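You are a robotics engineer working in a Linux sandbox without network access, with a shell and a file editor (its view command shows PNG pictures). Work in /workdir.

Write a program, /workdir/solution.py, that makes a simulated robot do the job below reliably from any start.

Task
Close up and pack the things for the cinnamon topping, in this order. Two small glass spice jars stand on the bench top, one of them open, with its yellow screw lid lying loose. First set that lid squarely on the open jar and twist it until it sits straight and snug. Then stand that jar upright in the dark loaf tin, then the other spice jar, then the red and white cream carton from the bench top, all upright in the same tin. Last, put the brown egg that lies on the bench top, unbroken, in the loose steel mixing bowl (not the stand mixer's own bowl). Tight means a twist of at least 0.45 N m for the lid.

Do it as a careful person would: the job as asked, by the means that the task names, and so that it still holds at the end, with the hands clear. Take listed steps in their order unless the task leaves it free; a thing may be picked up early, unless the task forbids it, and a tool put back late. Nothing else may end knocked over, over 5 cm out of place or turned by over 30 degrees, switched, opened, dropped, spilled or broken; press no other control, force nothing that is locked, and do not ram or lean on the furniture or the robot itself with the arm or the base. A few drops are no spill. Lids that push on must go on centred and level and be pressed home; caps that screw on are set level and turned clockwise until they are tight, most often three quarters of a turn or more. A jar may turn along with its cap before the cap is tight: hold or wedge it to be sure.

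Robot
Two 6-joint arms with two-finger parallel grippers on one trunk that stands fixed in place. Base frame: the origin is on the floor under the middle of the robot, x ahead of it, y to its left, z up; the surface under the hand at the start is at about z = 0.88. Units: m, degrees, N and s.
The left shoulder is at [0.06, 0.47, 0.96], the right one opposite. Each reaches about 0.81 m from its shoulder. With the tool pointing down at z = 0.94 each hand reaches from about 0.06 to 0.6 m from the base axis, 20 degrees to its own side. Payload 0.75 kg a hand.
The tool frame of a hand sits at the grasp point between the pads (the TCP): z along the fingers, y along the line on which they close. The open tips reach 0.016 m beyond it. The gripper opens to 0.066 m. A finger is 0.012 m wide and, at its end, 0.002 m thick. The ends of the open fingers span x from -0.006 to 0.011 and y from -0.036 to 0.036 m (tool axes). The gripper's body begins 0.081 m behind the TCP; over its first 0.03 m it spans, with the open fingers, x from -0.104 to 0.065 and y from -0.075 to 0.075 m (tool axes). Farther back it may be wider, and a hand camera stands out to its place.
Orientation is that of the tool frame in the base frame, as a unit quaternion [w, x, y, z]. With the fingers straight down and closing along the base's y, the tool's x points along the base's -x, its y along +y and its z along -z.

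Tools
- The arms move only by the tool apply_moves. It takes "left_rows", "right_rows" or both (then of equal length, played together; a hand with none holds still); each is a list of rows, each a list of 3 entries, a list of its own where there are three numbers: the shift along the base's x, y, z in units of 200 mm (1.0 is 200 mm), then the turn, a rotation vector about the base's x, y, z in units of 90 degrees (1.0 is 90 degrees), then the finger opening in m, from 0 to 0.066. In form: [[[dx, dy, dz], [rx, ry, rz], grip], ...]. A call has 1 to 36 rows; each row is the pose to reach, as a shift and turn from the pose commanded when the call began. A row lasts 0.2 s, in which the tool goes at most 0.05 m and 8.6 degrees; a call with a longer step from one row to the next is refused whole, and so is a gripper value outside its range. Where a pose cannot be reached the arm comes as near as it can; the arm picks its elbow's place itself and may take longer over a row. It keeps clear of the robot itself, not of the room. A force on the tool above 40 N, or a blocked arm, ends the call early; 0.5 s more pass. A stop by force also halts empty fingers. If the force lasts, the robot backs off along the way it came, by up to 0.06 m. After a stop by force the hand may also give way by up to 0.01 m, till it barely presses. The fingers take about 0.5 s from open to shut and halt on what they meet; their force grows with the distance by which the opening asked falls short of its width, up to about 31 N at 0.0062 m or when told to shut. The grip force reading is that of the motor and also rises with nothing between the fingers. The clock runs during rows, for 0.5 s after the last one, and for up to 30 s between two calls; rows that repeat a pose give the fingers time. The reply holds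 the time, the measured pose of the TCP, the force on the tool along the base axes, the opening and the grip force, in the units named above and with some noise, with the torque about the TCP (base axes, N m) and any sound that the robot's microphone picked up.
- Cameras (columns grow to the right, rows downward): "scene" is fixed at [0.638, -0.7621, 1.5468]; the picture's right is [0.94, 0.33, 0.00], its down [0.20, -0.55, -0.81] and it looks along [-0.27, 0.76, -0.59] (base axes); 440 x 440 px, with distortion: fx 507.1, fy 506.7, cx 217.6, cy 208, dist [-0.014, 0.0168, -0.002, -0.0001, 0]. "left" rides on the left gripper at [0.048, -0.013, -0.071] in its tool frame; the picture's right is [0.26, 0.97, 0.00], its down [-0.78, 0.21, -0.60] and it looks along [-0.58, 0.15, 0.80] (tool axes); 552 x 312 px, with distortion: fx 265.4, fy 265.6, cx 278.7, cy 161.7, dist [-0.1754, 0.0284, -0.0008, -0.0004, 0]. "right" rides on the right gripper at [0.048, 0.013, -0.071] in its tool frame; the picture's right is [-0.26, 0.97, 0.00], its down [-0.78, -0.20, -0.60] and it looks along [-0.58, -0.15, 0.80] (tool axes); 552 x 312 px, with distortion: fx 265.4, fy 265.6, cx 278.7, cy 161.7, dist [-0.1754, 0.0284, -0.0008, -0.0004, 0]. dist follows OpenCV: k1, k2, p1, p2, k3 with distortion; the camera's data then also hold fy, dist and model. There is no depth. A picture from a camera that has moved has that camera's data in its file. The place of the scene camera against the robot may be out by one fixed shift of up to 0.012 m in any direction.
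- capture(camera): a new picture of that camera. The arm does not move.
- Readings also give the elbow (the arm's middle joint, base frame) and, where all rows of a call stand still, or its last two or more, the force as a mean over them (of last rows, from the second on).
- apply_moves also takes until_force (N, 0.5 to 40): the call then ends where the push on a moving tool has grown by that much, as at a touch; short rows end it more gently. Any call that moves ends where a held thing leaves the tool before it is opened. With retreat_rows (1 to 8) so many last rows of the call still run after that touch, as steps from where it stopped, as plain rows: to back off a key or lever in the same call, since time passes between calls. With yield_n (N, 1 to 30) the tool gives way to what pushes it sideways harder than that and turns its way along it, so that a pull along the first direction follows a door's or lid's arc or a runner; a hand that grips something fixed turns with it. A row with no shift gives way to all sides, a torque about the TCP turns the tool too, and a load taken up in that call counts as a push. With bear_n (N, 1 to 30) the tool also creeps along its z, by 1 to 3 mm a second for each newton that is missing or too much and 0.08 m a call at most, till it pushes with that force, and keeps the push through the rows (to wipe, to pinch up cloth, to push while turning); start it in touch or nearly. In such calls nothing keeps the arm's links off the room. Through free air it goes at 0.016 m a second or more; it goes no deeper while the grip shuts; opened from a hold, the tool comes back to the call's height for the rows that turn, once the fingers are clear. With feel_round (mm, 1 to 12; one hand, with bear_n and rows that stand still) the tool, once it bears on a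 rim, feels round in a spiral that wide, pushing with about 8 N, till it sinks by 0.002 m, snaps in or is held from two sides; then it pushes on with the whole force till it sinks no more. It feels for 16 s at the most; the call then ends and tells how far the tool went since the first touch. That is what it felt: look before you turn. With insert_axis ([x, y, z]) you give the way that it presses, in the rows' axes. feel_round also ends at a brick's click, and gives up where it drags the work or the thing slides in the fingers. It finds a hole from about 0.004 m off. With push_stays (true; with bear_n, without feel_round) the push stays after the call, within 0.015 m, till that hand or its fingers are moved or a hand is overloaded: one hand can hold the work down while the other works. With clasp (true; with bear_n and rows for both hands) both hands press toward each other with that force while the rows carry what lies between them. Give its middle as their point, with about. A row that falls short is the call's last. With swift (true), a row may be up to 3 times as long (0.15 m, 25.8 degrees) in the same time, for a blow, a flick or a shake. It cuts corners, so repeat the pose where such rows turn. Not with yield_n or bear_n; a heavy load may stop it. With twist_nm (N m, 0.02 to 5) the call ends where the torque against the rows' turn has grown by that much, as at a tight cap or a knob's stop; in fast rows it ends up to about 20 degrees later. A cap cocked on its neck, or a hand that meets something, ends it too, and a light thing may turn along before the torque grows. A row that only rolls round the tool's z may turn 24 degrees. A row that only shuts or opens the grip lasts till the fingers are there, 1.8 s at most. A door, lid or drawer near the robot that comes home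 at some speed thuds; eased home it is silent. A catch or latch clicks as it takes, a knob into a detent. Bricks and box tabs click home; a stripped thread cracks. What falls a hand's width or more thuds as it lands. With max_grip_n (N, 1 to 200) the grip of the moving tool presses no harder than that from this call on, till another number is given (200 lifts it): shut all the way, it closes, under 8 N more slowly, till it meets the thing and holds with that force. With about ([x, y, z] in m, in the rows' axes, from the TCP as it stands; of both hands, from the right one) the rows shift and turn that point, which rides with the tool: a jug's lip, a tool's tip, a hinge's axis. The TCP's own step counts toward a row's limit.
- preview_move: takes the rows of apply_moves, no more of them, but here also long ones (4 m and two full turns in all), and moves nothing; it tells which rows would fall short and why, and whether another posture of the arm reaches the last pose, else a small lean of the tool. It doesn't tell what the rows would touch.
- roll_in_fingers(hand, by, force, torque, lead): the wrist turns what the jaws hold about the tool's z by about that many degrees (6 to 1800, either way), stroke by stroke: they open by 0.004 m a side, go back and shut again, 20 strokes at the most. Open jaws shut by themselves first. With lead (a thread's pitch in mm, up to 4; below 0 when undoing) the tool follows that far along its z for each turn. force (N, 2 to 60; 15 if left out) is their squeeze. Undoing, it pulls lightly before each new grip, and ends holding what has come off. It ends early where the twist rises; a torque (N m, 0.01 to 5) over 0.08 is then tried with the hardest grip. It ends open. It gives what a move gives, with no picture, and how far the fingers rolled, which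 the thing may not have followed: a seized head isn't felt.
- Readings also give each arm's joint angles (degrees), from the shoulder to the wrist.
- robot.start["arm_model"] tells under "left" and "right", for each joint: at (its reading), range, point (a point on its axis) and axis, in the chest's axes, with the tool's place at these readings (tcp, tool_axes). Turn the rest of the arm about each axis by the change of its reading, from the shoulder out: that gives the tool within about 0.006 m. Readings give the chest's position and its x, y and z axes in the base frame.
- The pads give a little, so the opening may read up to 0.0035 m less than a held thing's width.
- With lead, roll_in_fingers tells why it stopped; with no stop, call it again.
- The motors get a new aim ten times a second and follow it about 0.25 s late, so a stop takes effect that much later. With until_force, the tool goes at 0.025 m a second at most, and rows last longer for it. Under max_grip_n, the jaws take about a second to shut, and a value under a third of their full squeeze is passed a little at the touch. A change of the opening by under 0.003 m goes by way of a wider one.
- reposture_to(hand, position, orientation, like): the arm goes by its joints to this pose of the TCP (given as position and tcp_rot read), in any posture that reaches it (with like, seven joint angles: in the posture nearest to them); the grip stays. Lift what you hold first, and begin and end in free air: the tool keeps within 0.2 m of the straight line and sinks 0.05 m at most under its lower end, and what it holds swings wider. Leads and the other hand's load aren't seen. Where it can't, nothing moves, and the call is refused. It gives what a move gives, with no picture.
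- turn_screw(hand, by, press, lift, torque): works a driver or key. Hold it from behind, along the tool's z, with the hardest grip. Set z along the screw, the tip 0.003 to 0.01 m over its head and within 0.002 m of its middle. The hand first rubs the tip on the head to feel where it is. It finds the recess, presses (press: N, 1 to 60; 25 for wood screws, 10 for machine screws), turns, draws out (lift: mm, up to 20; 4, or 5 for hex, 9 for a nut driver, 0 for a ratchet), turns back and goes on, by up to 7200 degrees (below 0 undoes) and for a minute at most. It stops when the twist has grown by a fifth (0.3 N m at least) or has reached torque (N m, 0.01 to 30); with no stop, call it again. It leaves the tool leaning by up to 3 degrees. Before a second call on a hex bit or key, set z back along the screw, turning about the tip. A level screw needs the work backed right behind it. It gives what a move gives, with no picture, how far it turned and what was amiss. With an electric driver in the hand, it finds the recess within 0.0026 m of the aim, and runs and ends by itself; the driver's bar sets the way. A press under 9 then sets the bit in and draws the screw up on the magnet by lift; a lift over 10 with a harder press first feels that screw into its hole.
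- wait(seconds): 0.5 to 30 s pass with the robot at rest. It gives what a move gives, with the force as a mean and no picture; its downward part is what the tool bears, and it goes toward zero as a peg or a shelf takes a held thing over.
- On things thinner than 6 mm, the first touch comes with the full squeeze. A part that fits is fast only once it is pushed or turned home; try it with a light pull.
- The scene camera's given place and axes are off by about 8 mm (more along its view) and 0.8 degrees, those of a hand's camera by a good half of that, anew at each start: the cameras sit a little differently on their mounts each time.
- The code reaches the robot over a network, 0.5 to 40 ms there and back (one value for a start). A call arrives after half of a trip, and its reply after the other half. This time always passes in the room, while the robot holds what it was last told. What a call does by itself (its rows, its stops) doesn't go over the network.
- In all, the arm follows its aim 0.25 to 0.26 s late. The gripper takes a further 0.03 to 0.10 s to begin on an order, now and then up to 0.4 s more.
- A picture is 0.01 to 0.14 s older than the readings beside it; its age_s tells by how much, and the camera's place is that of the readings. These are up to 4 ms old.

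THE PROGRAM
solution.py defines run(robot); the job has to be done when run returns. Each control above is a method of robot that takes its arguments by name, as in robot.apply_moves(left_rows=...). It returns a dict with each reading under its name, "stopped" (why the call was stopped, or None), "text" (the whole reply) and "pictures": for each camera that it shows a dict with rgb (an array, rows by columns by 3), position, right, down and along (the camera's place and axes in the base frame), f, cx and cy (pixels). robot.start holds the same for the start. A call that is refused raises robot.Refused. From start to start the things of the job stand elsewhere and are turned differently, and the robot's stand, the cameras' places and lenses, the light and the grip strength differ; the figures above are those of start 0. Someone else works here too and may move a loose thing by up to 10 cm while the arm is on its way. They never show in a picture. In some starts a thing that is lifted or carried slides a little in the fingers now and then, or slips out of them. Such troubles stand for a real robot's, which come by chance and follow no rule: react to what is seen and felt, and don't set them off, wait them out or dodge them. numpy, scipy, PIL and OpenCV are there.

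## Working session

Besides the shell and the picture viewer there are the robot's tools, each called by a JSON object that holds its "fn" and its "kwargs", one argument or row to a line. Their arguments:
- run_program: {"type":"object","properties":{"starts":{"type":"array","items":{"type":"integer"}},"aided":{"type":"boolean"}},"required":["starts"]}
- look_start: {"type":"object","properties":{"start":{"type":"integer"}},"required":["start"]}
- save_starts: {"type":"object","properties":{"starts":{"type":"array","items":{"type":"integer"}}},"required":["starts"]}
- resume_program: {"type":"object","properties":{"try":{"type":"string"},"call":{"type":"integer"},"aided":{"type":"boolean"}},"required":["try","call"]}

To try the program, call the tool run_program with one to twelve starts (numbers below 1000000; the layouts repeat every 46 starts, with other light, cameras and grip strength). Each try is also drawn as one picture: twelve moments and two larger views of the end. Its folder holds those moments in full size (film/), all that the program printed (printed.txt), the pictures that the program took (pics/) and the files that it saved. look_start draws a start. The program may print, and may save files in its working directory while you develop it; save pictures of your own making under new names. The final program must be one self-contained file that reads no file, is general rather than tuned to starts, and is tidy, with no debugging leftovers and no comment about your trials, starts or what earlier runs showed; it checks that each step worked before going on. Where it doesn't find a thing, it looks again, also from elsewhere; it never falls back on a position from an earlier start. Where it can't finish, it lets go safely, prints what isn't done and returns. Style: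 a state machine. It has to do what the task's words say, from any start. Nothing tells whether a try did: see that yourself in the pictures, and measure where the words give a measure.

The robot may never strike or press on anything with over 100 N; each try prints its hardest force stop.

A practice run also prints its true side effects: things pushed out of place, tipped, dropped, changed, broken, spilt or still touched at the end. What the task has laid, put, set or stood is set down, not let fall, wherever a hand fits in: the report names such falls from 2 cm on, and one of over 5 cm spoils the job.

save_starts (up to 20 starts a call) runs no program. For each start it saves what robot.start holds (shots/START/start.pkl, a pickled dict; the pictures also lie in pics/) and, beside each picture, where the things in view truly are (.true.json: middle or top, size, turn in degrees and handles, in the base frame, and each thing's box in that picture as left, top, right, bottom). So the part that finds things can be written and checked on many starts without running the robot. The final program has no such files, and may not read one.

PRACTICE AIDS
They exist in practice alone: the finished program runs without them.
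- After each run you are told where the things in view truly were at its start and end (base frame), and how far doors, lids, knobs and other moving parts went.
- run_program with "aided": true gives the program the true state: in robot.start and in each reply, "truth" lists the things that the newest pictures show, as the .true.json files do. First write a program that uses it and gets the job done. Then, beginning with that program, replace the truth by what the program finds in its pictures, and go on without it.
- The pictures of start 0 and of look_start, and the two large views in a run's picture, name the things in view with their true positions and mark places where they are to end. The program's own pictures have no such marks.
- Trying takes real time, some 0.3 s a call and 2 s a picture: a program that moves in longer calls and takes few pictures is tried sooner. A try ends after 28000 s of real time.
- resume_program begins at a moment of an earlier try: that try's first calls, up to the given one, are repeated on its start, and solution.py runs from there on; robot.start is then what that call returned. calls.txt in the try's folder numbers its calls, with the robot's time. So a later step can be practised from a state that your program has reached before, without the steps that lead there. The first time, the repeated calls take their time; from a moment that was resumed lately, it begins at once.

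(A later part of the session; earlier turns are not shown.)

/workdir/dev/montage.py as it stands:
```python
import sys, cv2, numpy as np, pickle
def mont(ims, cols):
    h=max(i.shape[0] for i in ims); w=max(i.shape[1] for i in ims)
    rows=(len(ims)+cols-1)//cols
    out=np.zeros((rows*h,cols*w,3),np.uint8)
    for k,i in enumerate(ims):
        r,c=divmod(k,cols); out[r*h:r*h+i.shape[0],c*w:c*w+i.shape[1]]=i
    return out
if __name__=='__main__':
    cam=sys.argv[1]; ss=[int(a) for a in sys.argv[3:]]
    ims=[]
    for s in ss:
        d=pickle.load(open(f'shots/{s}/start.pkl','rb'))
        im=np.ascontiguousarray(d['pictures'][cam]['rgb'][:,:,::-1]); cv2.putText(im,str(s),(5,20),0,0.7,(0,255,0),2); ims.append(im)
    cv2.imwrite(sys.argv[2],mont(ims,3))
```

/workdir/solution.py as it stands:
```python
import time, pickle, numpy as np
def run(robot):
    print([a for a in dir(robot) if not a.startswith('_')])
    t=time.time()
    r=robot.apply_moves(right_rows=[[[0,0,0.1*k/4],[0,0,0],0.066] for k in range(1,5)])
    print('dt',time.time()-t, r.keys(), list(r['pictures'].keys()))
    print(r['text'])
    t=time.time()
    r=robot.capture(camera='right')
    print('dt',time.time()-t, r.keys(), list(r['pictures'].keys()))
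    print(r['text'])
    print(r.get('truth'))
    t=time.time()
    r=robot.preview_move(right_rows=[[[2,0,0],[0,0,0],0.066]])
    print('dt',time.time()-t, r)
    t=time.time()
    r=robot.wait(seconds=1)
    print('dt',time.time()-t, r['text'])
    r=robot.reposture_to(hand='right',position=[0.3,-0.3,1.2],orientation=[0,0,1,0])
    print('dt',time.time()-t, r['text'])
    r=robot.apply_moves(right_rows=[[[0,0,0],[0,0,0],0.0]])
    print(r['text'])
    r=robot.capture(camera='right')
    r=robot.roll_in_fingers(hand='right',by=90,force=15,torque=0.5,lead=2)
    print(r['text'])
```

```bash
cd /workdir; ls -R runs/003_start0; cat runs/003_start0/calls.txt; grep -v '^left_\|^chest' runs/003_start0/printed.txt | cut -c1-1500 | head -70
```

```text
runs/003_start0:
calls.txt
film
film.png
pics
printed.txt
solution.py

runs/003_start0/film:
00_0s.png
01_0s.png
02_0s.png
03_5s.png
04_5s.png
05_5s.png
06_5s.png
07_5s.png
08_5s.png
09_7s.png
10_7s.png
11_7s.png

runs/003_start0/pics:
000_left.json
000_left.png
000_right.json
000_right.png
000_scene.json
000_scene.png
002_right.json
002_right.png
008_right.json
008_right.png
1 1.3 s apply_moves
2 1.3 s capture
3 1.4 s preview_move
4 2.9 s wait
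5 4.1 s reposture_to
6 5.4 s apply_moves
7 5.4 s capture
8 7.4 s roll_in_fingers
['Refused', 'start']
dt 1.9645929336547852 dict_keys(['stopped', 'text', 'time', 'left_position', 'left_tcp_rot', 'left_wrist_force', 'left_wrist_torque', 'left_width', 'left_grasp_force', 'left_joint angles', 'left_elbow', 'right_position', 'right_tcp_rot', 'right_wrist_force', 'right_wrist_torque', 'right_width', 'right_grasp_force', 'right_joint angles', 'right_elbow', "right joints allow a turn about the tool's z of", 'chest position', 'chest axes', 'truth', 'pictures']) []
time: 1.3
right_position: [0.2622, -0.125, 1.1842]
right_tcp_rot: [0.0, 0.0, 1.0, -0.002]
right_wrist_force: [-11.0, -20.2, -21.5]
right_wrist_torque: [0.29, -0.23, 0.02]
right_width: 0.066
right_grasp_force: 0.0
right_joint angles: [59.7, 16.6, 0.0, 42.7, 0.0, 120.9, 59.6]
right_elbow: [0.1319, -0.3468, 1.2311]
right joints allow a turn about the tool's z of: [110.0, -230.0]
dt 1.0612819194793701 dict_keys(['stopped', 'text', 'taken', 'truth', 'pictures']) ['right']
taken
[{'name': 'spice jar', 'centre': [0.4, -0.166, 0.93], 'size': [0.043, 0.043, 0.1], 'yaw': 113.0, 'tilt': 0, 'foot_top_z': [0.88, 0.98]}, {'name': 'tin', 'top': [0.416, 0.02, 0.884], 'size': [0.206, 0.086], 'yaw': 93.0}, {'name': 'spice jar', 'centre': [0.299, 0.19, 0.93], 'size': [0.043, 0.043, 0.1], 'yaw': 9.0, 'tilt': 0, 'foot_top_z': [0.88, 0.98]}, {'name': 'single cream carton', 'centre': [0.435, 0.357, 0.946], 'size': [0.057, 0.057, 0.133], 'yaw': -38.0, 'tilt': 0, 'foot_top_z': [0.88, 1.013]}, {'name': 'egg', 'centre': [0.285, -0.323, 0.899], 'size': [0.043, 0.043, 0.057], 'yaw': 34.0, 'tilt': 98, 'foot_top_z': [0.868, 0.931]}, {'name': 'bowl', 'top': [0.661, -0.28, 0.884], 'size': [0.064, 0.064], 'yaw': -158.0}, {'name': 'lid', 'centre': [0.435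, 0.357, 1.011], 'size': [0.027, 0.027, 0.011], 'yaw': -38.0, 'tilt': 0, 'foot_top_z': [1.005, 1.016]}, {'name': 'lid', 'centre': [0.31, -0.12, 0.889], 'size': [0.039, 0.039, 0.018], 'yaw': -90.0, 'tilt': 0, 'foot_top_z': [0.88, 0.898]}, {'name': 'lid', 'centre': [0.299, 0.19, 0.974], 'size': [0.039, 0.039, 0.018], 'yaw': 9.0, 'tilt': 0, 'foot_top_z': [0.965, 0.983]}, {'name': 'loaf tin', 'centre': [0.416, 0.02, 0.915], 'size': [0.25, 0.13, 0.07], 'yaw': 93.0, 'tilt': 0, 'foot_top_z': [0.88, 0.95]}, {'name': 'stand mixer beater', 'centre': [0.7, 0.49, 1.011], 'moves': 'turns', 'axis': [0.0, 0.0, 1.0], 'pivot': [0.7, 0.49, 1.068], 'now': 0.0, 'shut_open': [0.0, 180.0]}, {'name': 'mixer bowl', 'centre': [0.7, 0.472, 0.996], 'size':
dt 0.310713529586792 {'stopped': None, 'text': 'right hand would fall short: row 1 (row 1: joint 5 at its end (1 is at the shoulder); short by 0.361 m and 0.0 degrees; no clear posture reaches the last pose from here)', 'right hand would fall short': 'row 1 (row 1: joint 5 at its end (1 is at the shoulder); short by 0.361 m and 0.0 degrees; no clear posture reaches the last pose from here)', 'truth': [{'name': 'spice jar', 'centre': [0.4, -0.166, 0.93], 'size': [0.043, 0.043, 0.1], 'yaw': 113.0, 'tilt': 0, 'foot_top_z': [0.88, 0.98]}, {'name': 'tin', 'top': [0.416, 0.02, 0.884], 'size': [0.206, 0.086], 'yaw': 93.0}, {'name': 'spice jar', 'centre': [0.299, 0.19, 0.93], 'size': [0.043, 0.043, 0.1], 'yaw': 9.0, 'tilt': 0, 'foot_top_z': [0.88, 0.98]}, {'name': 'single cream carton', 'centre': [0.435, 0.357, 0.946], 'size': [0.057, 0.057, 0.133], 'yaw': -38.0, 'tilt': 0, 'foot_top_z': [0.88, 1.013]}, {'name': 'egg', 'centre': [0.285, -0.323, 0.899], 'size': [0.043, 0.043, 0.057], 'yaw': 34.0, 'tilt': 98, 'foot_top_z': [0.868, 0.931]}, {'name': 'bowl',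 'top': [0.661, -0.28, 0.884], 'size': [0.064, 0.064], 'yaw': -158.0}, {'name': 'lid', 'centre': [0.435, 0.357, 1.011], 'size': [0.027, 0.027, 0.011], 'yaw': -38.0, 'tilt': 0, 'foot_top_z': [1.005, 1.016]}, {'name': 'lid', 'centre': [0.31, -0.12, 0.889], 'size': [0.039, 0.039, 0.018], 'yaw': -90.0, 'tilt': 0, 'foot_top_z': [0.88, 0.898]}, {'name': 'lid', 'centre': [0.299, 0.19, 0.974], 'size': [0.039, 0.039, 0.018], 'yaw': 9.0, 'tilt'
dt 1.8249568939208984 time: 2.9
right_position: [0.2621, -0.125, 1.1845]
right_tcp_rot: [0.0, 0.0, 1.0, -0.002]
right_wrist_force: [-10.7, -17.0, -18.2]
right_mean force: [-10.92, -19.1, -19.58]
right_wrist_torque: [0.26, -0.22, -0.02]
right_width: 0.066
right_grasp_force: 0.0
right_joint angles: [59.7, 16.6, 0.0, 42.5, 0.0, 121.0, 59.6]
right_elbow: [0.132, -0.347, 1.2299]
dt 3.634000778198242 time: 4.1
right_position: [0.3055, -0.2949, 1.1921]
right_tcp_rot: [-0.012, 0.0, 1.0, -0.008]
right_wrist_force: [13.0, 9.9, 14.2]
right_wrist_torque: [-0.02, 0.07, 0.0]
right_width: 0.066
right_grasp_force: 0.1
right_joint angles: [35.5, -4.5, 0.0, 69.2, 0.1, 117.0, 35.4]
right_elbow: [0.0889, -0.4491, 1.2641]
time: 5.4
right_position: [0.3056, -0.2957, 1.1919]
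right_tcp_rot: [-0.013, 0.0, 1.0, -0.008]
right_wrist_force: [11.4, 8.8, 12.8]
right_mean force: [12.0, 9.58, 13.33]
right_wrist_torque: [-0.12, 0.03, -0.01]
right_width: 0.0
right_grasp_force: 24.5
right_joint angles: [35.3, -4.5, 0.0, 69.3, 0.1, 117.0, 35.2]
right_elbow: [0.0889, -0.4491, 1.2641]
right joints allow a turn about the tool's z of: [140.0, -210.0]
time: 7.4
right_position: [0.3054, -0.2959, 1.1917]
right_tcp_rot: [-0.013, 0.0, 1.0, -0.009]
right_wrist_force: [11.4, 8.4, 12.9]
right_mean force: [11.73, 8.7, 12.44]
right_wrist_torque: [-0.1, 0.08, -0.04]
right_width: 0.0
right_grasp_force: 24.6
right_joint angles: [35.3, -4.5, 0.0, 69.4, 0.1, 117.0, 35.2]
right_elbow: [0.0889, -0.4491, 1.2641]
fingers rolled: 0.0
strokes: 0
stopped: the jaws are shut, and hold nothing
```

View /workdir/runs/003_start0/film.png

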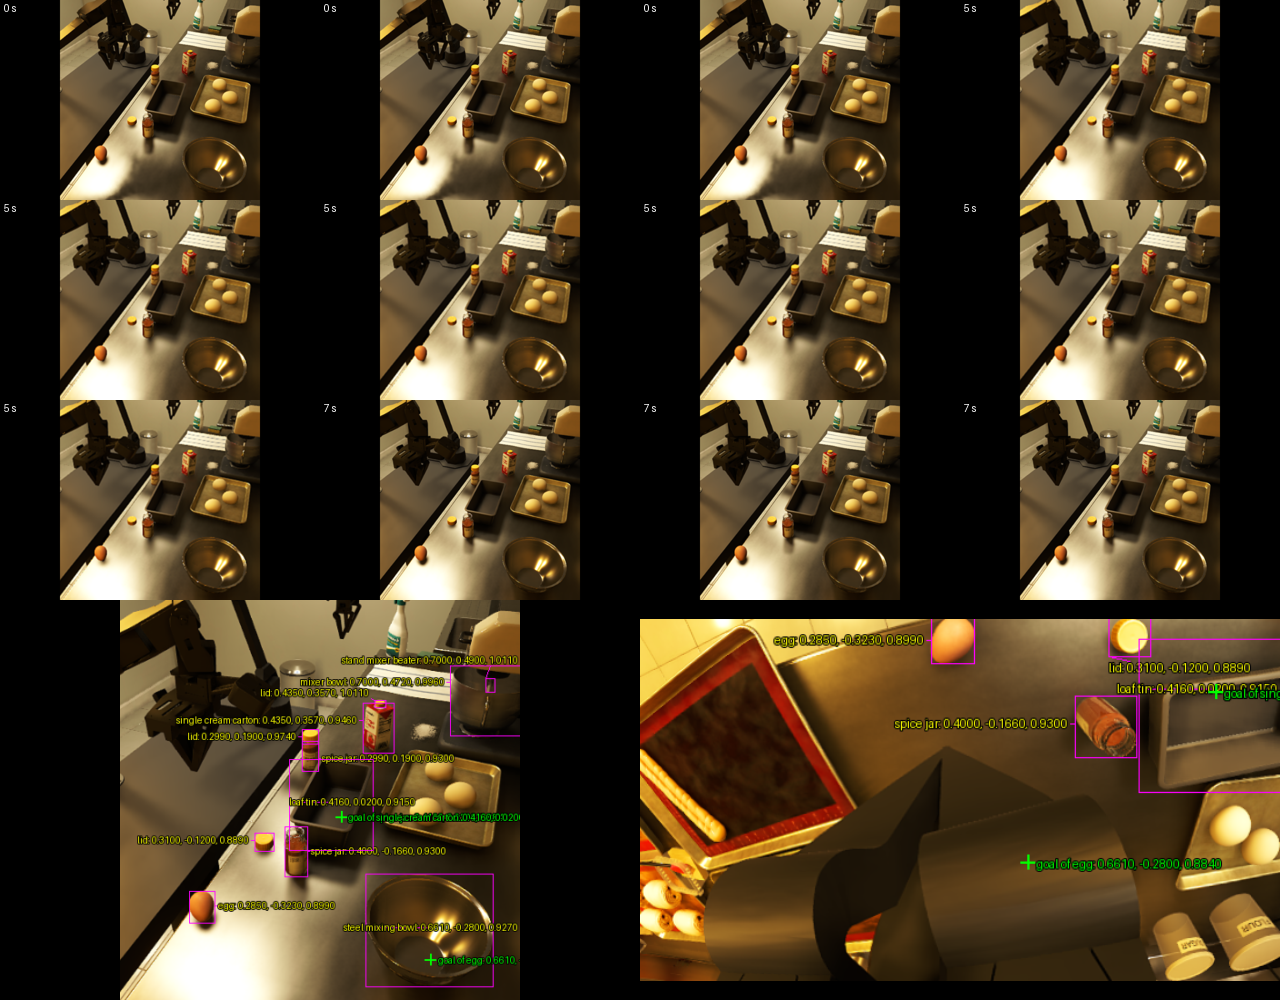

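```bash
cd /workdir; cat > dev/geo.py <<'E'
import numpy as np, cv2, pickle, json
from scipy.spatial.transform import Rotation as Rot
def camR(p): return np.stack([p['right'],p['down'],p['along']],1)
def ortho(R):
    u,_,vt=np.linalg.svd(R); return u@vt
def project(P,R,c,p):
    X=(np.atleast_2d(P)-c)@R
    x=X[:,0]/X[:,2]; y=X[:,1]/X[:,2]
    k1,k2,p1,p2,k3=p['dist']; r2=x*x+y*y
    d=1+k1*r2+k2*r2*r2+k3*r2**3
    xd=x*d+2*p1*x*y+p2*(r2+2*x*x); yd=y*d+p1*(r2+2*y*y)+2*p2*x*y
    return np.stack([p['f']*xd+p['cx'],p['fy']*yd+p['cy']],1)
def quat2R(q): return Rot.from_quat([q[1],q[2],q[3],q[0]]).as_matrix()
def load(s): return pickle.load(open(f'/workdir/shots/{s}/start.pkl','rb'))
def truth(s,c): return json.load(open(f'/workdir/shots/{s}/pics/000_{c}.true.json'))['things']
E
cat > dev/e1.py <<'E'
from geo import *
from scipy.optimize import least_squares
np.set_printoptions(precision=2,suppress=True,linewidth=200)
def pts(t):
    c=np.array(t['centre']); a=np.linspace(0,2*np.pi,60)
    if t['name']=='lid' and c[2]<0.9:
        return np.vstack([c+np.stack([0.0195*np.cos(a),0.0195*np.sin(a),0*a+z],1) for z in(-0.009,0.009)])
    if t['name']=='spice jar':
        return np.vstack([c+np.stack([r*np.cos(a),r*np.sin(a),0*a+z],1) for r,z in((0.021,-0.05),(0.0215,0.025),(0.017,0.05))])
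    if t['name']=='loaf tin':
        R=Rot.from_euler('z',t['yaw'],degrees=True).as_matrix()
        return c+np.array([[sx*lx,sy*ly,z] for lx,ly,z in((0.123,0.063,0.035),(0.105,0.045,-0.035)) for sx in(-1,1) for sy in (-1,1)])@R.T
    if t['name']=='egg':
        v=np.random.RandomState(0).randn(500,3); v/=np.linalg.norm(v,axis=1)[:,None]
        R=Rot.from_euler('z',t['yaw'],degrees=True).as_matrix()
        return c+[0,0,0.002]+v*0.024
for s in range(34):
    d=load(s)
    for cam in ['right']:
        p=d['pictures'][cam]; R=ortho(camR(p)); c=p['position']
        o=[]
        for t in truth(s,cam):
            if 'box' not in t or 'size' not in t: continue
            P=pts(t)
            if P is None: continue
            uv=project(P,R,c,p); b=np.r_[uv.min(0),uv.max(0)]
            o.append(f"{t['name'][:4]}{np.round(np.array(t['box'])-b).astype(int)}")
        print(s,d[cam+'_joint angles'][:2],' '.join(o))
print([ (load(s)['pictures']['right']['cx'],load(s)['pictures']['left']['dist'][0]) for s in range(0,34,6)])
E
cd dev; python3 e1.py
```

```text
0 [59.6, 14.2] spic[ 3 -2  2 -4] spic[  7   8 -33  15] egg[  8 -15   8 -12] lid[ 8 -2  8 -2] loaf[ 4 -1 10  2]
1 [48.9, -1.1] spic[ 1 11  1  8] spic[ -7   6 -20   9] egg[ 0  9  0 13] lid[-2 11 -1 11] loaf[-4 -8 -4 10]
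2 [0.0, -19.2] spic[  -9  -12 -187  -36] egg[-10 -18  -3 -26]
3 [60.2, 22.4] spic[0 6 1 5] spic[ -8 -11 -24  -9] egg[ 0  6 -4 10] lid[-3  3 -3  3] loaf[  0 -10  -2   2]
4 [59.6, 12.5] spic[ 0 -6  0 -6] spic[  2 -22  -6 -13] egg[ 3 -5  4 -7] lid[ -2 -12   0 -11] loaf[ -1 -25  11  -8]
5 [49.1, 1.8] spic[-10   5 -10   5] egg[16 12 -2  3] lid[-15  -1 -15  -1] loaf[-15 -33 -10  -6]
6 [59.6, 10.6] spic[ 8 16  6 13] spic[  -9   57 -144   34] egg[ 5  3 10  3] lid[ 3 18  3 17] loaf[ -5  17 -13  15]
7 [49.5, 8.3] spic[-10   9  -9   9] spic[-14   9 -26   9] egg[-11   8  -9  10] lid[ -9   9 -10   8] loaf[-11   2 -12   8]
8 [59.9, 17.8] spic[-10  -3 -12  -4] spic[-15  -6 -27  -5] egg[-10  -5  -6  -9] lid[-11  -4 -13  -5] loaf[-14 -14 -15 -10]
9 [49.0, 0.1] spic[ 0  5 -1  3] egg[-2  7  1  8] loaf[-11 -10 -80 -49] lid[-4  3 -5  4]
10 [59.6, 9.0] spic[-2  4 -3  3] egg[-3  6 -2  3] lid[-7  1 -7  0] loaf[ -5 -19  -7 -95]
11 [59.5, 8.9] spic[5 4 5 3] spic[  4 -10 -38 -19] egg[6 6 9 5] lid[3 1 3 1] loaf[  5  18 -83   1]
12 [49.4, 5.1] spic[-3 -2 -4 -4] egg[-4 -5 -5 -4] lid[-5 -2 -4 -1] loaf[ -8 -12  -9  -4]
13 [59.6, 12.0] spic[ 8  0  8 -1] spic[  7 -12  -1 -10] egg[18  1  6  2] lid[ 7 -4  8 -5] loaf[ 8 13 -3 -2]
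14 [48.8, -3.3] spic[-5  3 -4  0] egg[-11  -1 -10  -3] lid[-4 13 -4 14] loaf[-11  10 -16   8]
15 [59.6, 13.1] spic[ 4 -3  3 -6] spic[-12 -14 -25 -12] egg[ 6 -4  4 -4] lid[-6 -5 -6 -6] loaf[ -2 -22  -8 -11]
16 [59.8, 14.9] spic[ 5 21  1 16] spic[-16  14 -49  11] egg[-2 18  2 15] lid[-3 19 -6  2] loaf[ -3   7 -32  14]
17 [59.6, 9.3] spic[10  8 11  7] spic[ 16   8  -8 -32] egg[ 6  8 11  7] lid[13  8 13  7] loaf[10 27 -5  9]
18 [48.9, -1.9] spic[-7 -6 -5 -6] spic[  2   7 -26  12] egg[-8 -2 -5 -2] lid[ 1 -2  2 -1] loaf[ -6   2 -39   1]
19 [49.3, 4.1] spic[ 7 -8 10 -8] spic[ 11  27 -24  29] egg[  5 -18   5  -7] lid[11  7 12  9] loaf[ 0 11  3 10]
20 [49.8, 8.3] spic[-9  3 -8  6] egg[-13   2 -12   3] lid[-9  9 -8 12] loaf[-15  -1 -19   4]
21 [59.6, 8.9] spic[-1  9 -1  4] spic[-12  17 -68  16] egg[1 0 2 3] lid[-1 10 -3  9] loaf[ -5  28 -96   6]
22 [59.7, 13.2] spic[12 -6 12 -7] egg[36  4 18 -2] lid[11 -9 13 -9] loaf[ 13 -22  18  -8]
23 [49.8, 9.0] spic[-9  9 -9  6] spic[-16   7 -42   9] egg[-10   8  -5   4] lid[-12  11 -11  10] loaf[-10  -2 -18   5]
24 [37.1, -4.8] spic[0 3 1 2] egg[11  2  1  6] lid[-6  1 -2  4] loaf[ -9 -16 -54 -52]
25 [60.1, 22.0] spic[-13 -16 -13 -14] spic[ -7 -12 -27  -9] egg[-15 -17 -11 -19] lid[-11 -16 -10 -15] loaf[-15 -19  -9 -15]
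26 [49.4, 8.3] spic[11  3 13  4] spic[11 -5  5 -2] egg[ 9  4 13  3] lid[12 -2 14  1] loaf[ 14 -18  20   2]
27 [49.6, 7.1] spic[2 9 3 7] spic[ -2   2 -14  -3] egg[10  9  5 11] lid[-1  7 -1  0] loaf[ 5 -3 -3  5]
28 [49.3, 7.3] spic[-8  6 -8  3] spic[-18   1 -37   2] egg[-3  7 -8  8] lid[-12   6 -13   6] loaf[-14  -3 -17   2]
29 [49.8, 9.5] spic[-9 -6 -8 -1] egg[-6 -4 -3 -6] lid[-10 -10  -9  -9] loaf[-10 -36   1 -10]
30 [49.9, 9.9] spic[4 8 3 6] spic[  -2    3 -121   -5] egg[22  8  5  5] lid[1 3 2 5] loaf[  4 -14   3   2]
31 [59.6, 10.1] spic[-13   2 -13   1] spic[-16   6 -29   3] lid[-13   3 -14   2] loaf[-14  14 -79  -1]
32 [59.7, 13.6] spic[0 3 1 2] spic[  -5   10 -142   -2] egg[-2  1 -1  3] lid[1 3 1 3] loaf[ -1  22 -15   4]
33 [59.5, 10.1] spic[-8 -6 -8 -5] spic[ -10   -6 -105  -12] egg[-3 -2  0 -6] lid[-7 -4 -8 -4] loaf[ -5 -18  -6  -8]
[(278.7, np.float64(-0.1754)), (278.7, np.float64(-0.1754)), (278.7, np.float64(-0.1754)), (278.7, np.float64(-0.1754)), (278.7, np.float64(-0.1754)), (278.7, np.float64(-0.1754))]
```

```bash
cd /workdir; mkdir -p dev/exp; cat > dev/base0.py <<'E'
import pickle, time
import numpy as np, cv2
from scipy.spatial.transform import Rotation as Rot
np.set_printoptions(precision=4,suppress=True,linewidth=200)
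def rv2R(v): return cv2.Rodrigues(np.asarray(v,float))[0]
def R2rv(R): return Rot.from_matrix(R).as_rotvec()
def q2R(q): return Rot.from_quat([q[1],q[2],q[3],q[0]]).as_matrix()
def R2q(R):
    q=Rot.from_matrix(R).as_quat(); return [float(q[3]),float(q[0]),float(q[1]),float(q[2])]
def toolR(az,tilt,roll=0):
    """az: heading of the lean; tilt from straight down; roll about tool z (deg)"""
    return Rot.from_euler('ZYZ',[az,180-tilt,roll],degrees=True).as_matrix()
J=[0,1,3,4,5,6]
class Kin:
    def __init__(s,m,chest):
        s.q0=np.radians(np.array(m['at'])[J]); s.rng=np.radians(np.array(m['range'])[J])
        s.pt=np.array(m['point'])[J]+chest; s.ax=np.array(m['axis'])[J]; s.ax/=np.linalg.norm(s.ax,axis=1)[:,None]
        s.p0=np.array(m['tcp'])+chest; u,_,vt=np.linalg.svd(np.array(m['tool_axes']).T); s.R0=u@vt
    def fk(s,q,full=False):
        R=np.eye(3); t=np.zeros(3); A=[];P=[]
        for i in range(6):
            A.append(R@s.ax[i]); P.append(R@s.pt[i]+t)
            Ri=rv2R(s.ax[i]*(q[i]-s.q0[i])); t=t+R@(s.pt[i]-Ri@s.pt[i]); R=R@Ri
        p=R@s.p0+t
        if full: return p,R@s.R0,np.array(A),np.array(P)
        return p,R@s.R0
    def ik(s,p,R,q):
        q=q.copy()
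        for it in range(60):
            pp,RR,A,P=s.fk(q,True)
            e=np.r_[p-pp,0.3*R2rv(R@RR.T)]
            if np.linalg.norm(e)<1e-4: break
            Jm=np.vstack([np.cross(A,pp-P).T,0.3*A.T])
            d=np.linalg.solve(Jm.T@Jm+1e-4*np.eye(6),Jm.T@e)
            d*=min(1,0.3/np.abs(d).max())
            q=np.clip(q+d,s.rng[:,0]+0.03,s.rng[:,1]-0.03)
        return q,np.linalg.norm(e)
class Bot:
    def __init__(s,robot):
        s.r=robot; s.last=robot.start; st=robot.start
        s.kin={h:Kin(st['arm_model'][h],np.array(st['chest position'])) for h in('left','right')}
        s.cmd={h:s.pose(h) for h in s.kin}; s.grip={h:0.066 for h in s.kin}; s.log=[]
    def pose(s,h): return np.array(s.last[h+'_position']),q2R(s.last[h+'_tcp_rot'])
    def q(s,h): return np.radians(np.array(s.last[h+'_joint angles'])[J])
    def move(s,h,p=None,R=None,grip=None,step=0.04,astep=8,hold=1,**kw):
        p0,R0=s.cmd[h]
        p=p0 if p is None else np.array(p,float); R=R0 if R is None else R
        if grip is not None: s.grip[h]=grip
        d=p-p0; rv=R2rv(R@R0.T)
        n=max(1,int(np.ceil(max(np.linalg.norm(d)/step,np.degrees(np.linalg.norm(rv))/astep))))
        if n+hold>36:
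            s.move(h,p0+d/2,rv2R(rv/2)@R0,None,step,astep,0,**kw)
            return s.move(h,p,R,None,step,astep,hold,**kw)
        rows=[[list(d*min(1,k/n)/0.2),list(rv*min(1,k/n)/(np.pi/2)),s.grip[h]] for k in range(1,n+1+hold)]
        s.last=s.r.apply_moves(**{h+'_rows':rows},**kw)
        s.cmd[h]=(p,R)
        if s.last['stopped']:
            print('STOP',s.last['stopped']); s.cmd[h]=s.pose(h)
        return s.last
    def err(s,h):
        p,R=s.pose(h); return np.r_[(p-s.cmd[h][0])*1000,np.degrees(R2rv(R@s.cmd[h][1].T))].round(1)
    def cap(s,cam,tag=''):
        r=s.r.capture(camera=cam)
        s.log.append(dict(cam=cam,tag=tag,pic=r['pictures'][cam],truth=r.get('truth'),read={k:v for k,v in s.last.items() if k not in('pictures','text','truth')},cmd=dict(s.cmd)))
        return r['pictures'][cam]
    def save(s):
        pickle.dump(dict(start={k:v for k,v in s.r.start.items()},log=s.log),open('log.pkl','wb'))
def things(r,name): return [t for t in r['truth'] if t['name']==name]
E
cat > dev/exp/cal.py <<'E'
def run(robot):
    b=Bot(robot); rs=np.random.RandomState(1)
    lid=[np.array(t['centre']) for t in things(robot.start,'lid') if t['centre'][2]<0.9][0]
    for h,sg in(('left',1),('right',-1)):
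        o='right' if h=='left' else 'left'
        b.move(o,[0.25,-sg*0.5,1.17],toolR(0,10))
        k=b.kin[h]; n=0
        while n<30:
            tgt=lid+[0.07,0.25 if h=='left' else -0.03,0.02]+rs.randn(3)*[0.03,0.05,0]
            az0=np.degrees(np.arctan2(tgt[1]-sg*0.47,tgt[0]-0.06))
            R=toolR(az0+rs.uniform(-35,35),rs.uniform(-15,45),rs.uniform(-70,70)*(n%2))
            v=R@np.array([-np.sin(0.36),0,np.cos(0.36)])
            dist=rs.uniform(0.22,0.4)
            c=tgt-v*dist; p=c-R@np.array([0.048,0,-0.071])
            if p[2]<1.07 or c[2]<1.08: continue
            q=b.q(h); ok=True; p0,R0=b.cmd[h]; rv=R2rv(R@R0.T)
            for f in np.linspace(0.1,1,10):
                q,e=k.ik(p0+(p-p0)*f,rv2R(rv*f)@R0,q)
                if e>1e-3 or abs(q[4])<0.25: ok=False;break
            if not ok: continue
            b.move(h,p,R,hold=2); n+=1
            print(h,n,p,b.err(h),b.last[h+'_joint angles'],b.last[h+'_wrist_force'])
            b.cap(h)
    b.save()
E
cat dev/base0.py dev/exp/cal.py > solution.py
```

```text
(no output)
```

{"fn": "run_program", "kwargs": {
  "starts": [0,3,7],
  "aided": true
}}

```text
start 0: the program ran to its end; ended at 145 s after 122 calls; force stops 0; side effects: none; picture: runs/004_start0/film.png
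truly, at the start (base frame, m): spice jar middle [0.4, -0.166, 0.93], turned 113.0 degrees; tin top [0.416, 0.02, 0.884], turned 93.0 degrees; spice jar middle [0.299, 0.19, 0.93], turned 9.0 degrees; single cream carton middle [0.435, 0.357, 0.946], turned -38.0 degrees; egg middle [0.285, -0.323, 0.899], turned 34.0 degrees; bowl top [0.661, -0.28, 0.884], turned -158.0 degrees; lid middle [0.435, 0.357, 1.011], turned -38.0 degrees; lid middle [0.31, -0.12, 0.889], turned -90.0 degrees; loaf tin middle [0.416, 0.02, 0.915], turned 93.0 degrees; lid middle [0.299, 0.19, 0.974], turned 9.0 degrees; stand mixer beater middle [0.7, 0.49, 1.011], turned to 0.0 degrees (shut 0.0, open 180.0); mixer bowl middle [0.7, 0.472, 0.996], turned -90.0 degrees; microwave power dial middle [0.646, 0.741, 1.074], turned to 180.0 degrees (shut 0.0, open 180.0)
truly, at the end (base frame, m): spice jar middle [0.4, -0.166, 0.93], turned 113.0 degrees; tin top [0.416, 0.02, 0.884], turned 93.0 degrees; spice jar middle [0.299, 0.19, 0.93], turned 9.0 degrees; single cream carton middle [0.435, 0.357, 0.946], turned -38.0 degrees; egg middle [0.285, -0.323, 0.899], turned 34.0 degrees; bowl top [0.661, -0.28, 0.884], turned -158.0 degrees; lid middle [0.435, 0.357, 1.011], turned -38.0 degrees; lid middle [0.31, -0.12, 0.889], turned -90.0 degrees; lid middle [0.299, 0.19, 0.974], turned 9.0 degrees; loaf tin middle [0.416, 0.02, 0.915], turned 93.0 degrees; steel mixing bowl middle [0.661, -0.28, 0.927], turned -158.0 degrees
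truly, parts that move: stand mixer beater turns from 0 (shut) to 180 (open) degrees: 0 at the start, 0 to 0 on the way, 0 at the end; microwave power dial turns from 0 (shut) to 180 (open) degrees: 180 at the start, 180 to 180 on the way, 180 at the end; top steel cabinet drawer slides from 0 (shut) to 475 (open) mm: 0 at the start, 0 to 0 on the way, 0 at the end
 42.0, 0.9, 124.1, 6.3] [-14.7, -17.1, -22.9]
right 12 [ 0.3659 -0.2558  1.0794] [ 0.6 -0.7 -5.9 -1.1  2.9  0.2] [33.8, 0.9, 0.0, 86.4, 2.0, 90.0, -75.0] [14.6, 11.5, 8.0]
right 13 [ 0.3685 -0.1747  1.1137] [-0.8 -3.8  1.6  0.7  0.3 -0. ] [40.8, 23.5, 0.0, 47.0, 6.4, 119.1, 29.0] [-19.6, -16.5, -16.4]
right 14 [ 0.294  -0.1217  1.1572] [ 0.3  3.3 -8.6 -0.7  1.   0.2] [58.1, 14.4, 0.0, 53.7, -3.9, 108.6, 41.0] [13.1, 18.1, 13.4]
right 15 [ 0.4402 -0.2707  1.1042] [-0.7 -3.1  1.8  0.6  0.1 -0.3] [24.5, 26.8, 0.0, 44.0, 7.2, 122.2, 25.7] [-26.3, -11.0, -16.1]
right 16 [ 0.3015 -0.2645  1.1522] [ 6.3  0.1 -3.9  0.   1.1  0.3] [40.5, -6.4, 0.0, 80.4, -1.3, 103.8, 33.6] [13.4, 10.9, 11.6]
right 17 [ 0.3065 -0.246   1.103 ] [ 2.4 -0.8 -2.6 -0.3  2.   0.3] [36.8, -15.4, 0.0, 100.6, 8.7, 78.4, -23.2] [11.2, 9.3, 8.5]
right 18 [ 0.2947 -0.1211  1.1139] [-2.1 -2.8  1.7  0.5  0.6  0.1] [55.4, 11.4, 0.0, 64.5, 1.5, 101.7, 23.1] [-10.0, -15.7, -13.5]
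right 19 [ 0.207  -0.2492  1.0912] [-1.8  1.3  0.4 -0.4  0.6  0.5] [74.4, -31.8, 0.0, 118.5, -24.5, 75.3, 54.9] [4.2, 11.3, 7.5]
right 20 [ 0.3321 -0.2727  1.1555] [-4.8 -1.4  2.3  0.1  1.6  0. ] [35.2, -7.9, 0.0, 80.4, 1.7, 99.6, -53.4] [-11.1, -7.0, -14.4]
right 21 [ 0.2717 -0.3308  1.0795] [-0.3 -2.4  2.9  0.2  1.3  0.7] [23.8, -38.3, 0.0, 123.7, 12.5, 68.2, -24.0] [9.4, 5.4, 8.4]
right 22 [ 0.3428 -0.2093  1.0933] [-2.4 -3.1  2.   0.7  0.1 -0.3] [40.4, 11.4, 0.0, 69.1, 4.3, 109.0, 21.4] [-13.9, -13.6, -12.4]
right 23 [ 0.2641 -0.2959  1.0758] [-0.9 -0.9  2.7  0.2  1.4  0.5] [37.4, -35.7, 0.0, 122.8, 4.6, 64.9, -7.5] [8.3, 7.8, 7.6]
right 24 [ 0.2314 -0.1495  1.0837] [-3.  -4.7  0.7  0.2 -0.2  0.3] [69.3, -18.5, 0.0, 110.1, -15.3, 60.5, 65.4] [-2.6, -12.4, -8.0]
right 25 [ 0.3339 -0.2098  1.0908] [-3.3 -2.2  3.2  0.8  1.1  0.2] [42.9, 1.8, 0.0, 81.4, 1.5, 94.9, -4.2] [-13.1, -10.1, -10.8]
right 26 [ 0.2804 -0.2411  1.1035] [ 2.4  1.  -1.5 -0.5  0.7 -0.1] [47.3, -14.0, 0.0, 97.7, -2.3, 85.7, 58.4] [10.9, 10.5, 8.2]
right 27 [ 0.2958 -0.2606  1.0809] [-0.3  0.7  0.  -0.   1.2  0.5] [46.7, -21.3, 0.0, 110.2, -8.3, 71.2, 24.3] [8.4, 10.7, 7.7]
right 28 [ 0.4412 -0.2481  1.1348] [-3.3  2.1 -0.5  0.8  0.3 -0.1] [30.3, 20.5, 0.0, 47.3, 0.9, 112.0, 4.7] [-22.1, -12.2, -17.1]
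right 29 [ 0.2784 -0.2462  1.1719] [ 1.   1.4 -1.6 -0.2  1.3  0.3] [47.3, -14.5, 0.0, 85.3, -2.4, 95.2, 11.7] [11.0, 9.8, 12.8]
right 30 [ 0.3468 -0.2603  1.209 ] [-2.2 -0.9  2.9  0.7  0.6 -0. ] [35.7, 8.5, 0.0, 48.4, 1.2, 123.7, -8.3] [-15.8, -10.5, -21.6]

start 3: the program ran to its end; ended at 148 s after 122 calls; force stops 0; side effects: none; picture: runs/004_start3/film.png
truly, at the start (base frame, m): spice jar middle [0.462, -0.124, 0.93], turned -93.0 degrees; tin top [0.49, 0.05, 0.884], turned -90.0 degrees; spice jar middle [0.342, 0.222, 0.93], turned -71.0 degrees; single cream carton middle [0.444, 0.397, 0.946], turned 5.0 degrees; egg middle [0.366, -0.208, 0.9], turned -123.0 degrees; lid middle [0.342, 0.222, 0.974], turned -71.0 degrees; lid middle [0.36, -0.07, 0.889], turned -90.0 degrees; loaf tin middle [0.49, 0.05, 0.915], turned -90.0 degrees
truly, at the end (base frame, m): spice jar middle [0.462, -0.124, 0.93], turned -93.0 degrees; tin top [0.49, 0.05, 0.884], turned -90.0 degrees; spice jar middle [0.342, 0.222, 0.93], turned -71.0 degrees; single cream carton middle [0.444, 0.397, 0.946], turned 5.0 degrees; egg middle [0.366, -0.208, 0.9], turned -123.0 degrees; lid middle [0.36, -0.07, 0.889], turned -90.0 degrees; lid middle [0.444, 0.397, 1.011], turned 5.0 degrees; loaf tin middle [0.49, 0.05, 0.915], turned -90.0 degrees; steel mixing bowl middle [0.651, -0.229, 0.927], turned -131.0 degrees; lid middle [0.342, 0.222, 0.974], turned -71.0 degrees; top steel cabinet drawer middle [0.564, -0.005, 0.745], slid to 0.0 (shut 0.0, open 0.475); raw bun middle [0.666, 0.13, 0.902]
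truly, parts that move: stand mixer beater turns from 0 (shut) to 180 (open) degrees: 0 at the start, 0 to 0 on the way, 0 at the end; stand mixer head turns from 0 (shut) to 50 (open) degrees: -0 at the start, -0 to -0 on the way, -0 at the end; top steel cabinet drawer slides from 0 (shut) to 475 (open) mm: 0 at the start, 0 to 0 on the way, 0 at the end
 [41.1, 7.2, 0.0, 64.7, -1.4, 106.1, 31.8] [5.1, 3.0, -3.2]
right 12 [ 0.3898 -0.2053  1.1062] [ 1.  -0.2 -2.3 -0.7  2.1  0.3] [34.5, 2.1, 0.0, 81.0, 8.9, 81.1, -56.4] [12.0, 8.3, 9.0]
right 13 [ 0.3728 -0.0937  1.1134] [ 0.3 -3.4  2.9  0.2  1.4 -0. ] [49.1, 33.8, 0.0, 28.5, 2.3, 116.3, -19.7] [-17.8, -20.8, -17.7]
right 14 [ 0.2769 -0.2299  1.0954] [ 1.1 -0.5  1.  -0.5  1.4  0.7] [57.7, -22.9, 0.0, 110.9, -17.7, 68.1, 11.4] [7.4, 10.6, 7.3]
right 15 [ 0.3254 -0.1952  1.1512] [-2.  -2.7  2.3  0.5  0.6  0.5] [46.0, 0.4, 0.0, 71.9, -0.1, 98.7, 5.8] [-11.8, -10.3, -13.6]
right 16 [ 0.31   -0.265   1.0814] [ 0.1 -0.7  0.8  0.1  1.2  0.5] [35.4, -25.0, 0.0, 115.2, 7.1, 61.4, 6.4] [7.8, 8.6, 6.6]
right 17 [ 0.3931 -0.1602  1.0933] [ 0.3 -4.   3.   0.5  0.2 -0.3] [40.8, 30.8, 0.0, 38.6, 4.6, 120.2, 21.2] [-20.4, -17.6, -16.1]
right 18 [ 0.3628 -0.2684  1.0866] [ 0.4 -0.5 -0.9 -0.5  2.4  0.5] [29.1, -15.8, 0.0, 106.1, 9.1, 63.8, -66.4] [12.2, 8.6, 7.6]
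right 19 [ 0.2987 -0.1338  1.0773] [-2.  -5.8  1.2  0.   1.   0.6] [57.8, -9.7, 0.0, 102.6, -8.3, 57.6, 18.0] [-5.5, -10.3, -6.3]
right 20 [ 0.423  -0.1722  1.0915] [-1.5 -2.1  1.6 -0.1  1.8 -0. ] [38.7, 23.9, 0.0, 50.0, 1.4, 105.3, -58.7] [-15.2, -11.1, -9.0]
right 21 [ 0.3409 -0.2355  1.1001] [ 2.  -1.2 -2.1  0.   1.6  0.2] [39.3, -5.1, 0.0, 89.3, 0.5, 85.5, 3.1] [11.9, 8.0, 7.4]
right 22 [ 0.3472 -0.1624  1.0897] [-2.6 -5.2  1.7 -0.2 -0.3  0. ] [51.7, -2.6, 0.0, 90.1, -11.0, 72.6, 81.5] [-7.0, -12.0, -8.4]
right 23 [ 0.329  -0.1971  1.1719] [-2.4 -1.8  3.6  0.6  0.6 -0.1] [46.6, -2.2, 0.0, 71.5, -2.1, 95.7, 11.0] [-9.8, -9.6, -14.2]
right 24 [ 0.3736 -0.1153  1.0945] [-0.6 -3.7  2.  -0.7 -0.6 -0.2] [51.7, 19.0, 0.0, 57.8, -8.0, 96.3, 105.7] [-12.4, -18.9, -12.4]
right 25 [ 0.387 -0.167  1.082] [ 0.8  1.1 -7.8 -0.3  1.8 -0. ] [43.2, 8.3, 0.0, 77.8, -0.7, 80.7, 6.5] [14.4, 14.5, 7.0]
right 26 [ 0.3692 -0.1761  1.1236] [  1.    0.2 -11.4  -0.9   2.7   0.1] [42.1, 7.3, 0.0, 71.4, 3.0, 90.9, -18.6] [-1.3, -0.3, -10.1]
right 27 [ 0.2461 -0.2946  1.0787] [-0.5 -1.6  3.9  0.3  1.1  1. ] [29.7, -44.2, 0.0, 130.6, 20.3, 58.5, -30.8] [5.6, 5.7, 8.2]
right 28 [ 0.3648 -0.1924  1.1208] [-1.2 -3.   2.7  0.4  0.4  0.2] [41.1, 8.0, 0.0, 67.9, 2.1, 99.0, 25.5] [-11.9, -10.2, -12.1]
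right 29 [ 0.3275 -0.1441  1.1077] [ 1.5  1.5 -5.5 -0.4  1.4 -0.2] [52.4, 7.3, 0.0, 73.3, -3.8, 90.6, 25.0] [12.6, 14.9, 10.0]
right 30 [ 0.3889 -0.1596  1.0846] [ 0.4  0.8 -4.  -0.   0.5  0.3] [40.4, 7.1, 0.0, 78.9, 6.9, 77.4, 32.8] [10.7, 10.1, 7.6]

start 7: the program ran to its end; ended at 146 s after 122 calls; force stops 0; side effects: none; picture: runs/004_start7/film.png
truly, at the start (base frame, m): spice jar middle [0.546, -0.276, 0.93], turned 94.0 degrees; tin top [0.468, -0.034, 0.884], turned 88.0 degrees; spice jar middle [0.352, 0.054, 0.93], turned -147.0 degrees; single cream carton middle [0.339, 0.185, 0.946], turned 106.0 degrees; egg middle [0.379, -0.316, 0.899], turned 15.0 degrees; bowl top [0.71, -0.167, 0.884], turned 95.0 degrees; lid middle [0.36, -0.17, 0.889], turned -90.0 degrees; lid middle [0.352, 0.054, 0.974], turned -147.0 degrees; lid middle [0.339, 0.185, 1.011], turned 106.0 degrees; loaf tin middle [0.468, -0.034, 0.915], turned 88.0 degrees
truly, at the end (base frame, m): spice jar middle [0.546, -0.276, 0.93], turned 94.0 degrees; tin top [0.468, -0.034, 0.884], turned 88.0 degrees; spice jar middle [0.352, 0.054, 0.93], turned -147.0 degrees; single cream carton middle [0.339, 0.185, 0.946], turned 106.0 degrees; egg middle [0.379, -0.316, 0.899], turned 15.0 degrees; bowl top [0.71, -0.167, 0.884], turned 95.0 degrees; lid middle [0.36, -0.17, 0.889], turned -90.0 degrees; loaf tin middle [0.468, -0.034, 0.915], turned 88.0 degrees; lid middle [0.352, 0.054, 0.974], turned -147.0 degrees; lid middle [0.339, 0.185, 1.011], turned 106.0 degrees; steel mixing bowl middle [0.71, -0.167, 0.927], turned 95.0 degrees
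truly, parts that move: stand mixer beater turns from 0 (shut) to 180 (open) degrees: 0 at the start, 0 to 0 on the way, 0 at the end; top steel cabinet drawer slides from 0 (shut) to 475 (open) mm: 0 at the start, 0 to 0 on the way, 0 at the end; stand mixer head turns from 0 (shut) to 50 (open) degrees: -0 at the start, -0 to -0 on the way, -0 at the end
26.2, 0.0, 43.0, 5.9, 120.4, 29.1] [-20.4, -13.6, -15.8]
right 12 [ 0.3412 -0.1574  1.1572] [ 2.4  1.  -8.2 -0.9  1.   0.1] [49.8, 14.7, 0.0, 53.2, -4.3, 108.9, 40.8] [14.5, 15.2, 12.5]
right 13 [ 0.3511 -0.3005  1.1522] [ 3.   1.8 -1.4 -0.2  0.5  0.1] [31.4, -2.8, 0.0, 75.8, -2.0, 104.5, 33.4] [13.1, 9.0, 8.3]
right 14 [ 0.3715 -0.2986  1.1062] [ 1.7 -0.4 -3.5  0.   1.8  0.5] [23.2, -10.7, 0.0, 95.7, 10.0, 79.4, -60.0] [11.0, 6.0, 6.9]
right 15 [ 0.3651 -0.1903  1.1134] [-3.4 -2.4 -1.6  0.3  0.9 -0.1] [41.8, 10.2, 0.0, 67.0, 1.7, 101.2, -20.3] [-12.3, -12.0, -12.3]
right 16 [ 0.2622 -0.3014  1.0954] [ 0.3 -0.3  3.2 -0.1  0.9  0.5] [54.1, -34.2, 0.0, 118.5, -20.1, 73.1, 16.3] [5.8, 6.8, 8.1]
right 17 [ 0.3144 -0.2795  1.1512] [-2.8 -2.7  2.1  0.5  0.1  0.1] [37.1, -12.4, 0.0, 86.0, -0.6, 97.0, 6.5] [-8.9, -6.1, -12.7]
right 18 [ 0.2929 -0.3395  1.0814] [ 0.7 -2.2  1.9  0.1  0.5  0.3] [24.0, -36.3, 0.0, 122.5, 7.0, 65.2, 5.6] [7.5, 4.4, 8.0]
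right 19 [ 0.3925 -0.2579  1.0933] [-3.  -3.   1.1  0.3  0.1 -0.3] [30.5, 13.7, 0.0, 66.1, 4.0, 110.1, 20.4] [-15.0, -9.7, -11.2]
right 20 [ 0.3408 -0.3544  1.0866] [-0.6 -1.2 -0.3 -0.2  1.7  0.6] [15.8, -27.7, 0.0, 115.8, 10.5, 65.9, -70.2] [9.1, 4.1, 8.7]
right 21 [ 0.2848 -0.2163  1.0773] [-5.9 -3.7 -1.9 -0.2  0.5  0.6] [54.4, -23.7, 0.0, 115.9, -11.0, 58.8, 22.2] [-5.5, -9.2, -6.8]
right 22 [ 0.4144 -0.2718  1.0915] [-4.2 -1.3  1.8  0.3  1.5  0. ] [28.7, 8.0, 0.0, 73.5, 1.3, 97.4, -59.5] [-15.2, -7.3, -11.3]
right 23 [ 0.3315 -0.3195  1.1001] [ 1.2 -0.4 -1.9  0.4  0.9  0.3] [28.8, -16.0, 0.0, 100.3, 0.0, 84.7, 3.5] [11.4, 4.5, 9.1]
right 24 [ 0.3482 -0.2413  1.0897] [-4.3 -4.8 -0.1 -0.8 -0.1  0.3] [44.6, -12.2, 0.0, 100.7, -12.2, 72.6, 84.3] [-7.3, -9.3, -7.9]
right 25 [ 0.5047 -0.3166  1.1348] [ 0.3 -1.1 -1.3  0.8  0.9 -0.1] [18.4, 34.1, 0.0, 24.2, 1.2, 122.3, -27.5] [-22.4, -6.8, -15.4]
right 26 [ 0.3653 -0.3205  1.1784] [ 2.4 -2.  -2.6  0.1  1.8  0.1] [24.9, -8.8, 0.0, 78.5, 1.3, 96.7, -44.7] [13.6, 4.6, 12.4]
right 27 [ 0.352  -0.248   1.0899] [-2.3 -3.9  6.   0.5 -0.6  0.5] [40.8, -4.4, 0.0, 89.0, -7.0, 87.7, 44.3] [2.3, 0.1, 5.8]
right 28 [ 0.4106 -0.2799  1.0863] [-5.  -3.2 -0.7  0.1  1.3  0.1] [28.1, -2.6, 0.0, 89.2, 0.7, 79.6, -47.2] [-11.3, -4.8, -7.3]
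right 29 [ 0.4294 -0.2417  1.0981] [-1.7 -2.4  0.6  0.6  0.6  0.2] [31.6, 21.3, 0.0, 53.3, -0.1, 111.9, -8.4] [-18.2, -11.8, -13.5]
right 30 [ 0.3555 -0.2656  1.1236] [ 2.9 -2.3 -3.6 -0.4  1.7 -0.3] [32.6, -6.4, 0.0, 86.6, 2.8, 88.5, -19.7] [13.3, 6.0, 9.2]
```

```bash
cd /workdir; ls runs/004_start0; cat > dev/mlog.py <<'E'
import sys,pickle,cv2,numpy as np
from montage import mont
run=sys.argv[1]; idx=[int(a) for a in sys.argv[3:]]; cols=int(sys.argv[2])
L=pickle.load(open(f'/workdir/runs/{run}/log.pkl','rb'))['log']
ims=[]
for i in idx:
    im=np.ascontiguousarray(L[i]['pic']['rgb'][:,:,::-1]); cv2.putText(im,f"{i} {L[i]['tag']}",(5,15),0,0.5,(0,255,0),1); ims.append(im)
cv2.imwrite('/workdir/dev/m1.png',mont(ims,cols))
E
cd dev; python3 mlog.py 004_start3 3 0 1 2 3 4 5 30 31 32 33 34 35
```

```text
calls.txt
film
film.png
log.pkl
pics
printed.txt
solution.py
```

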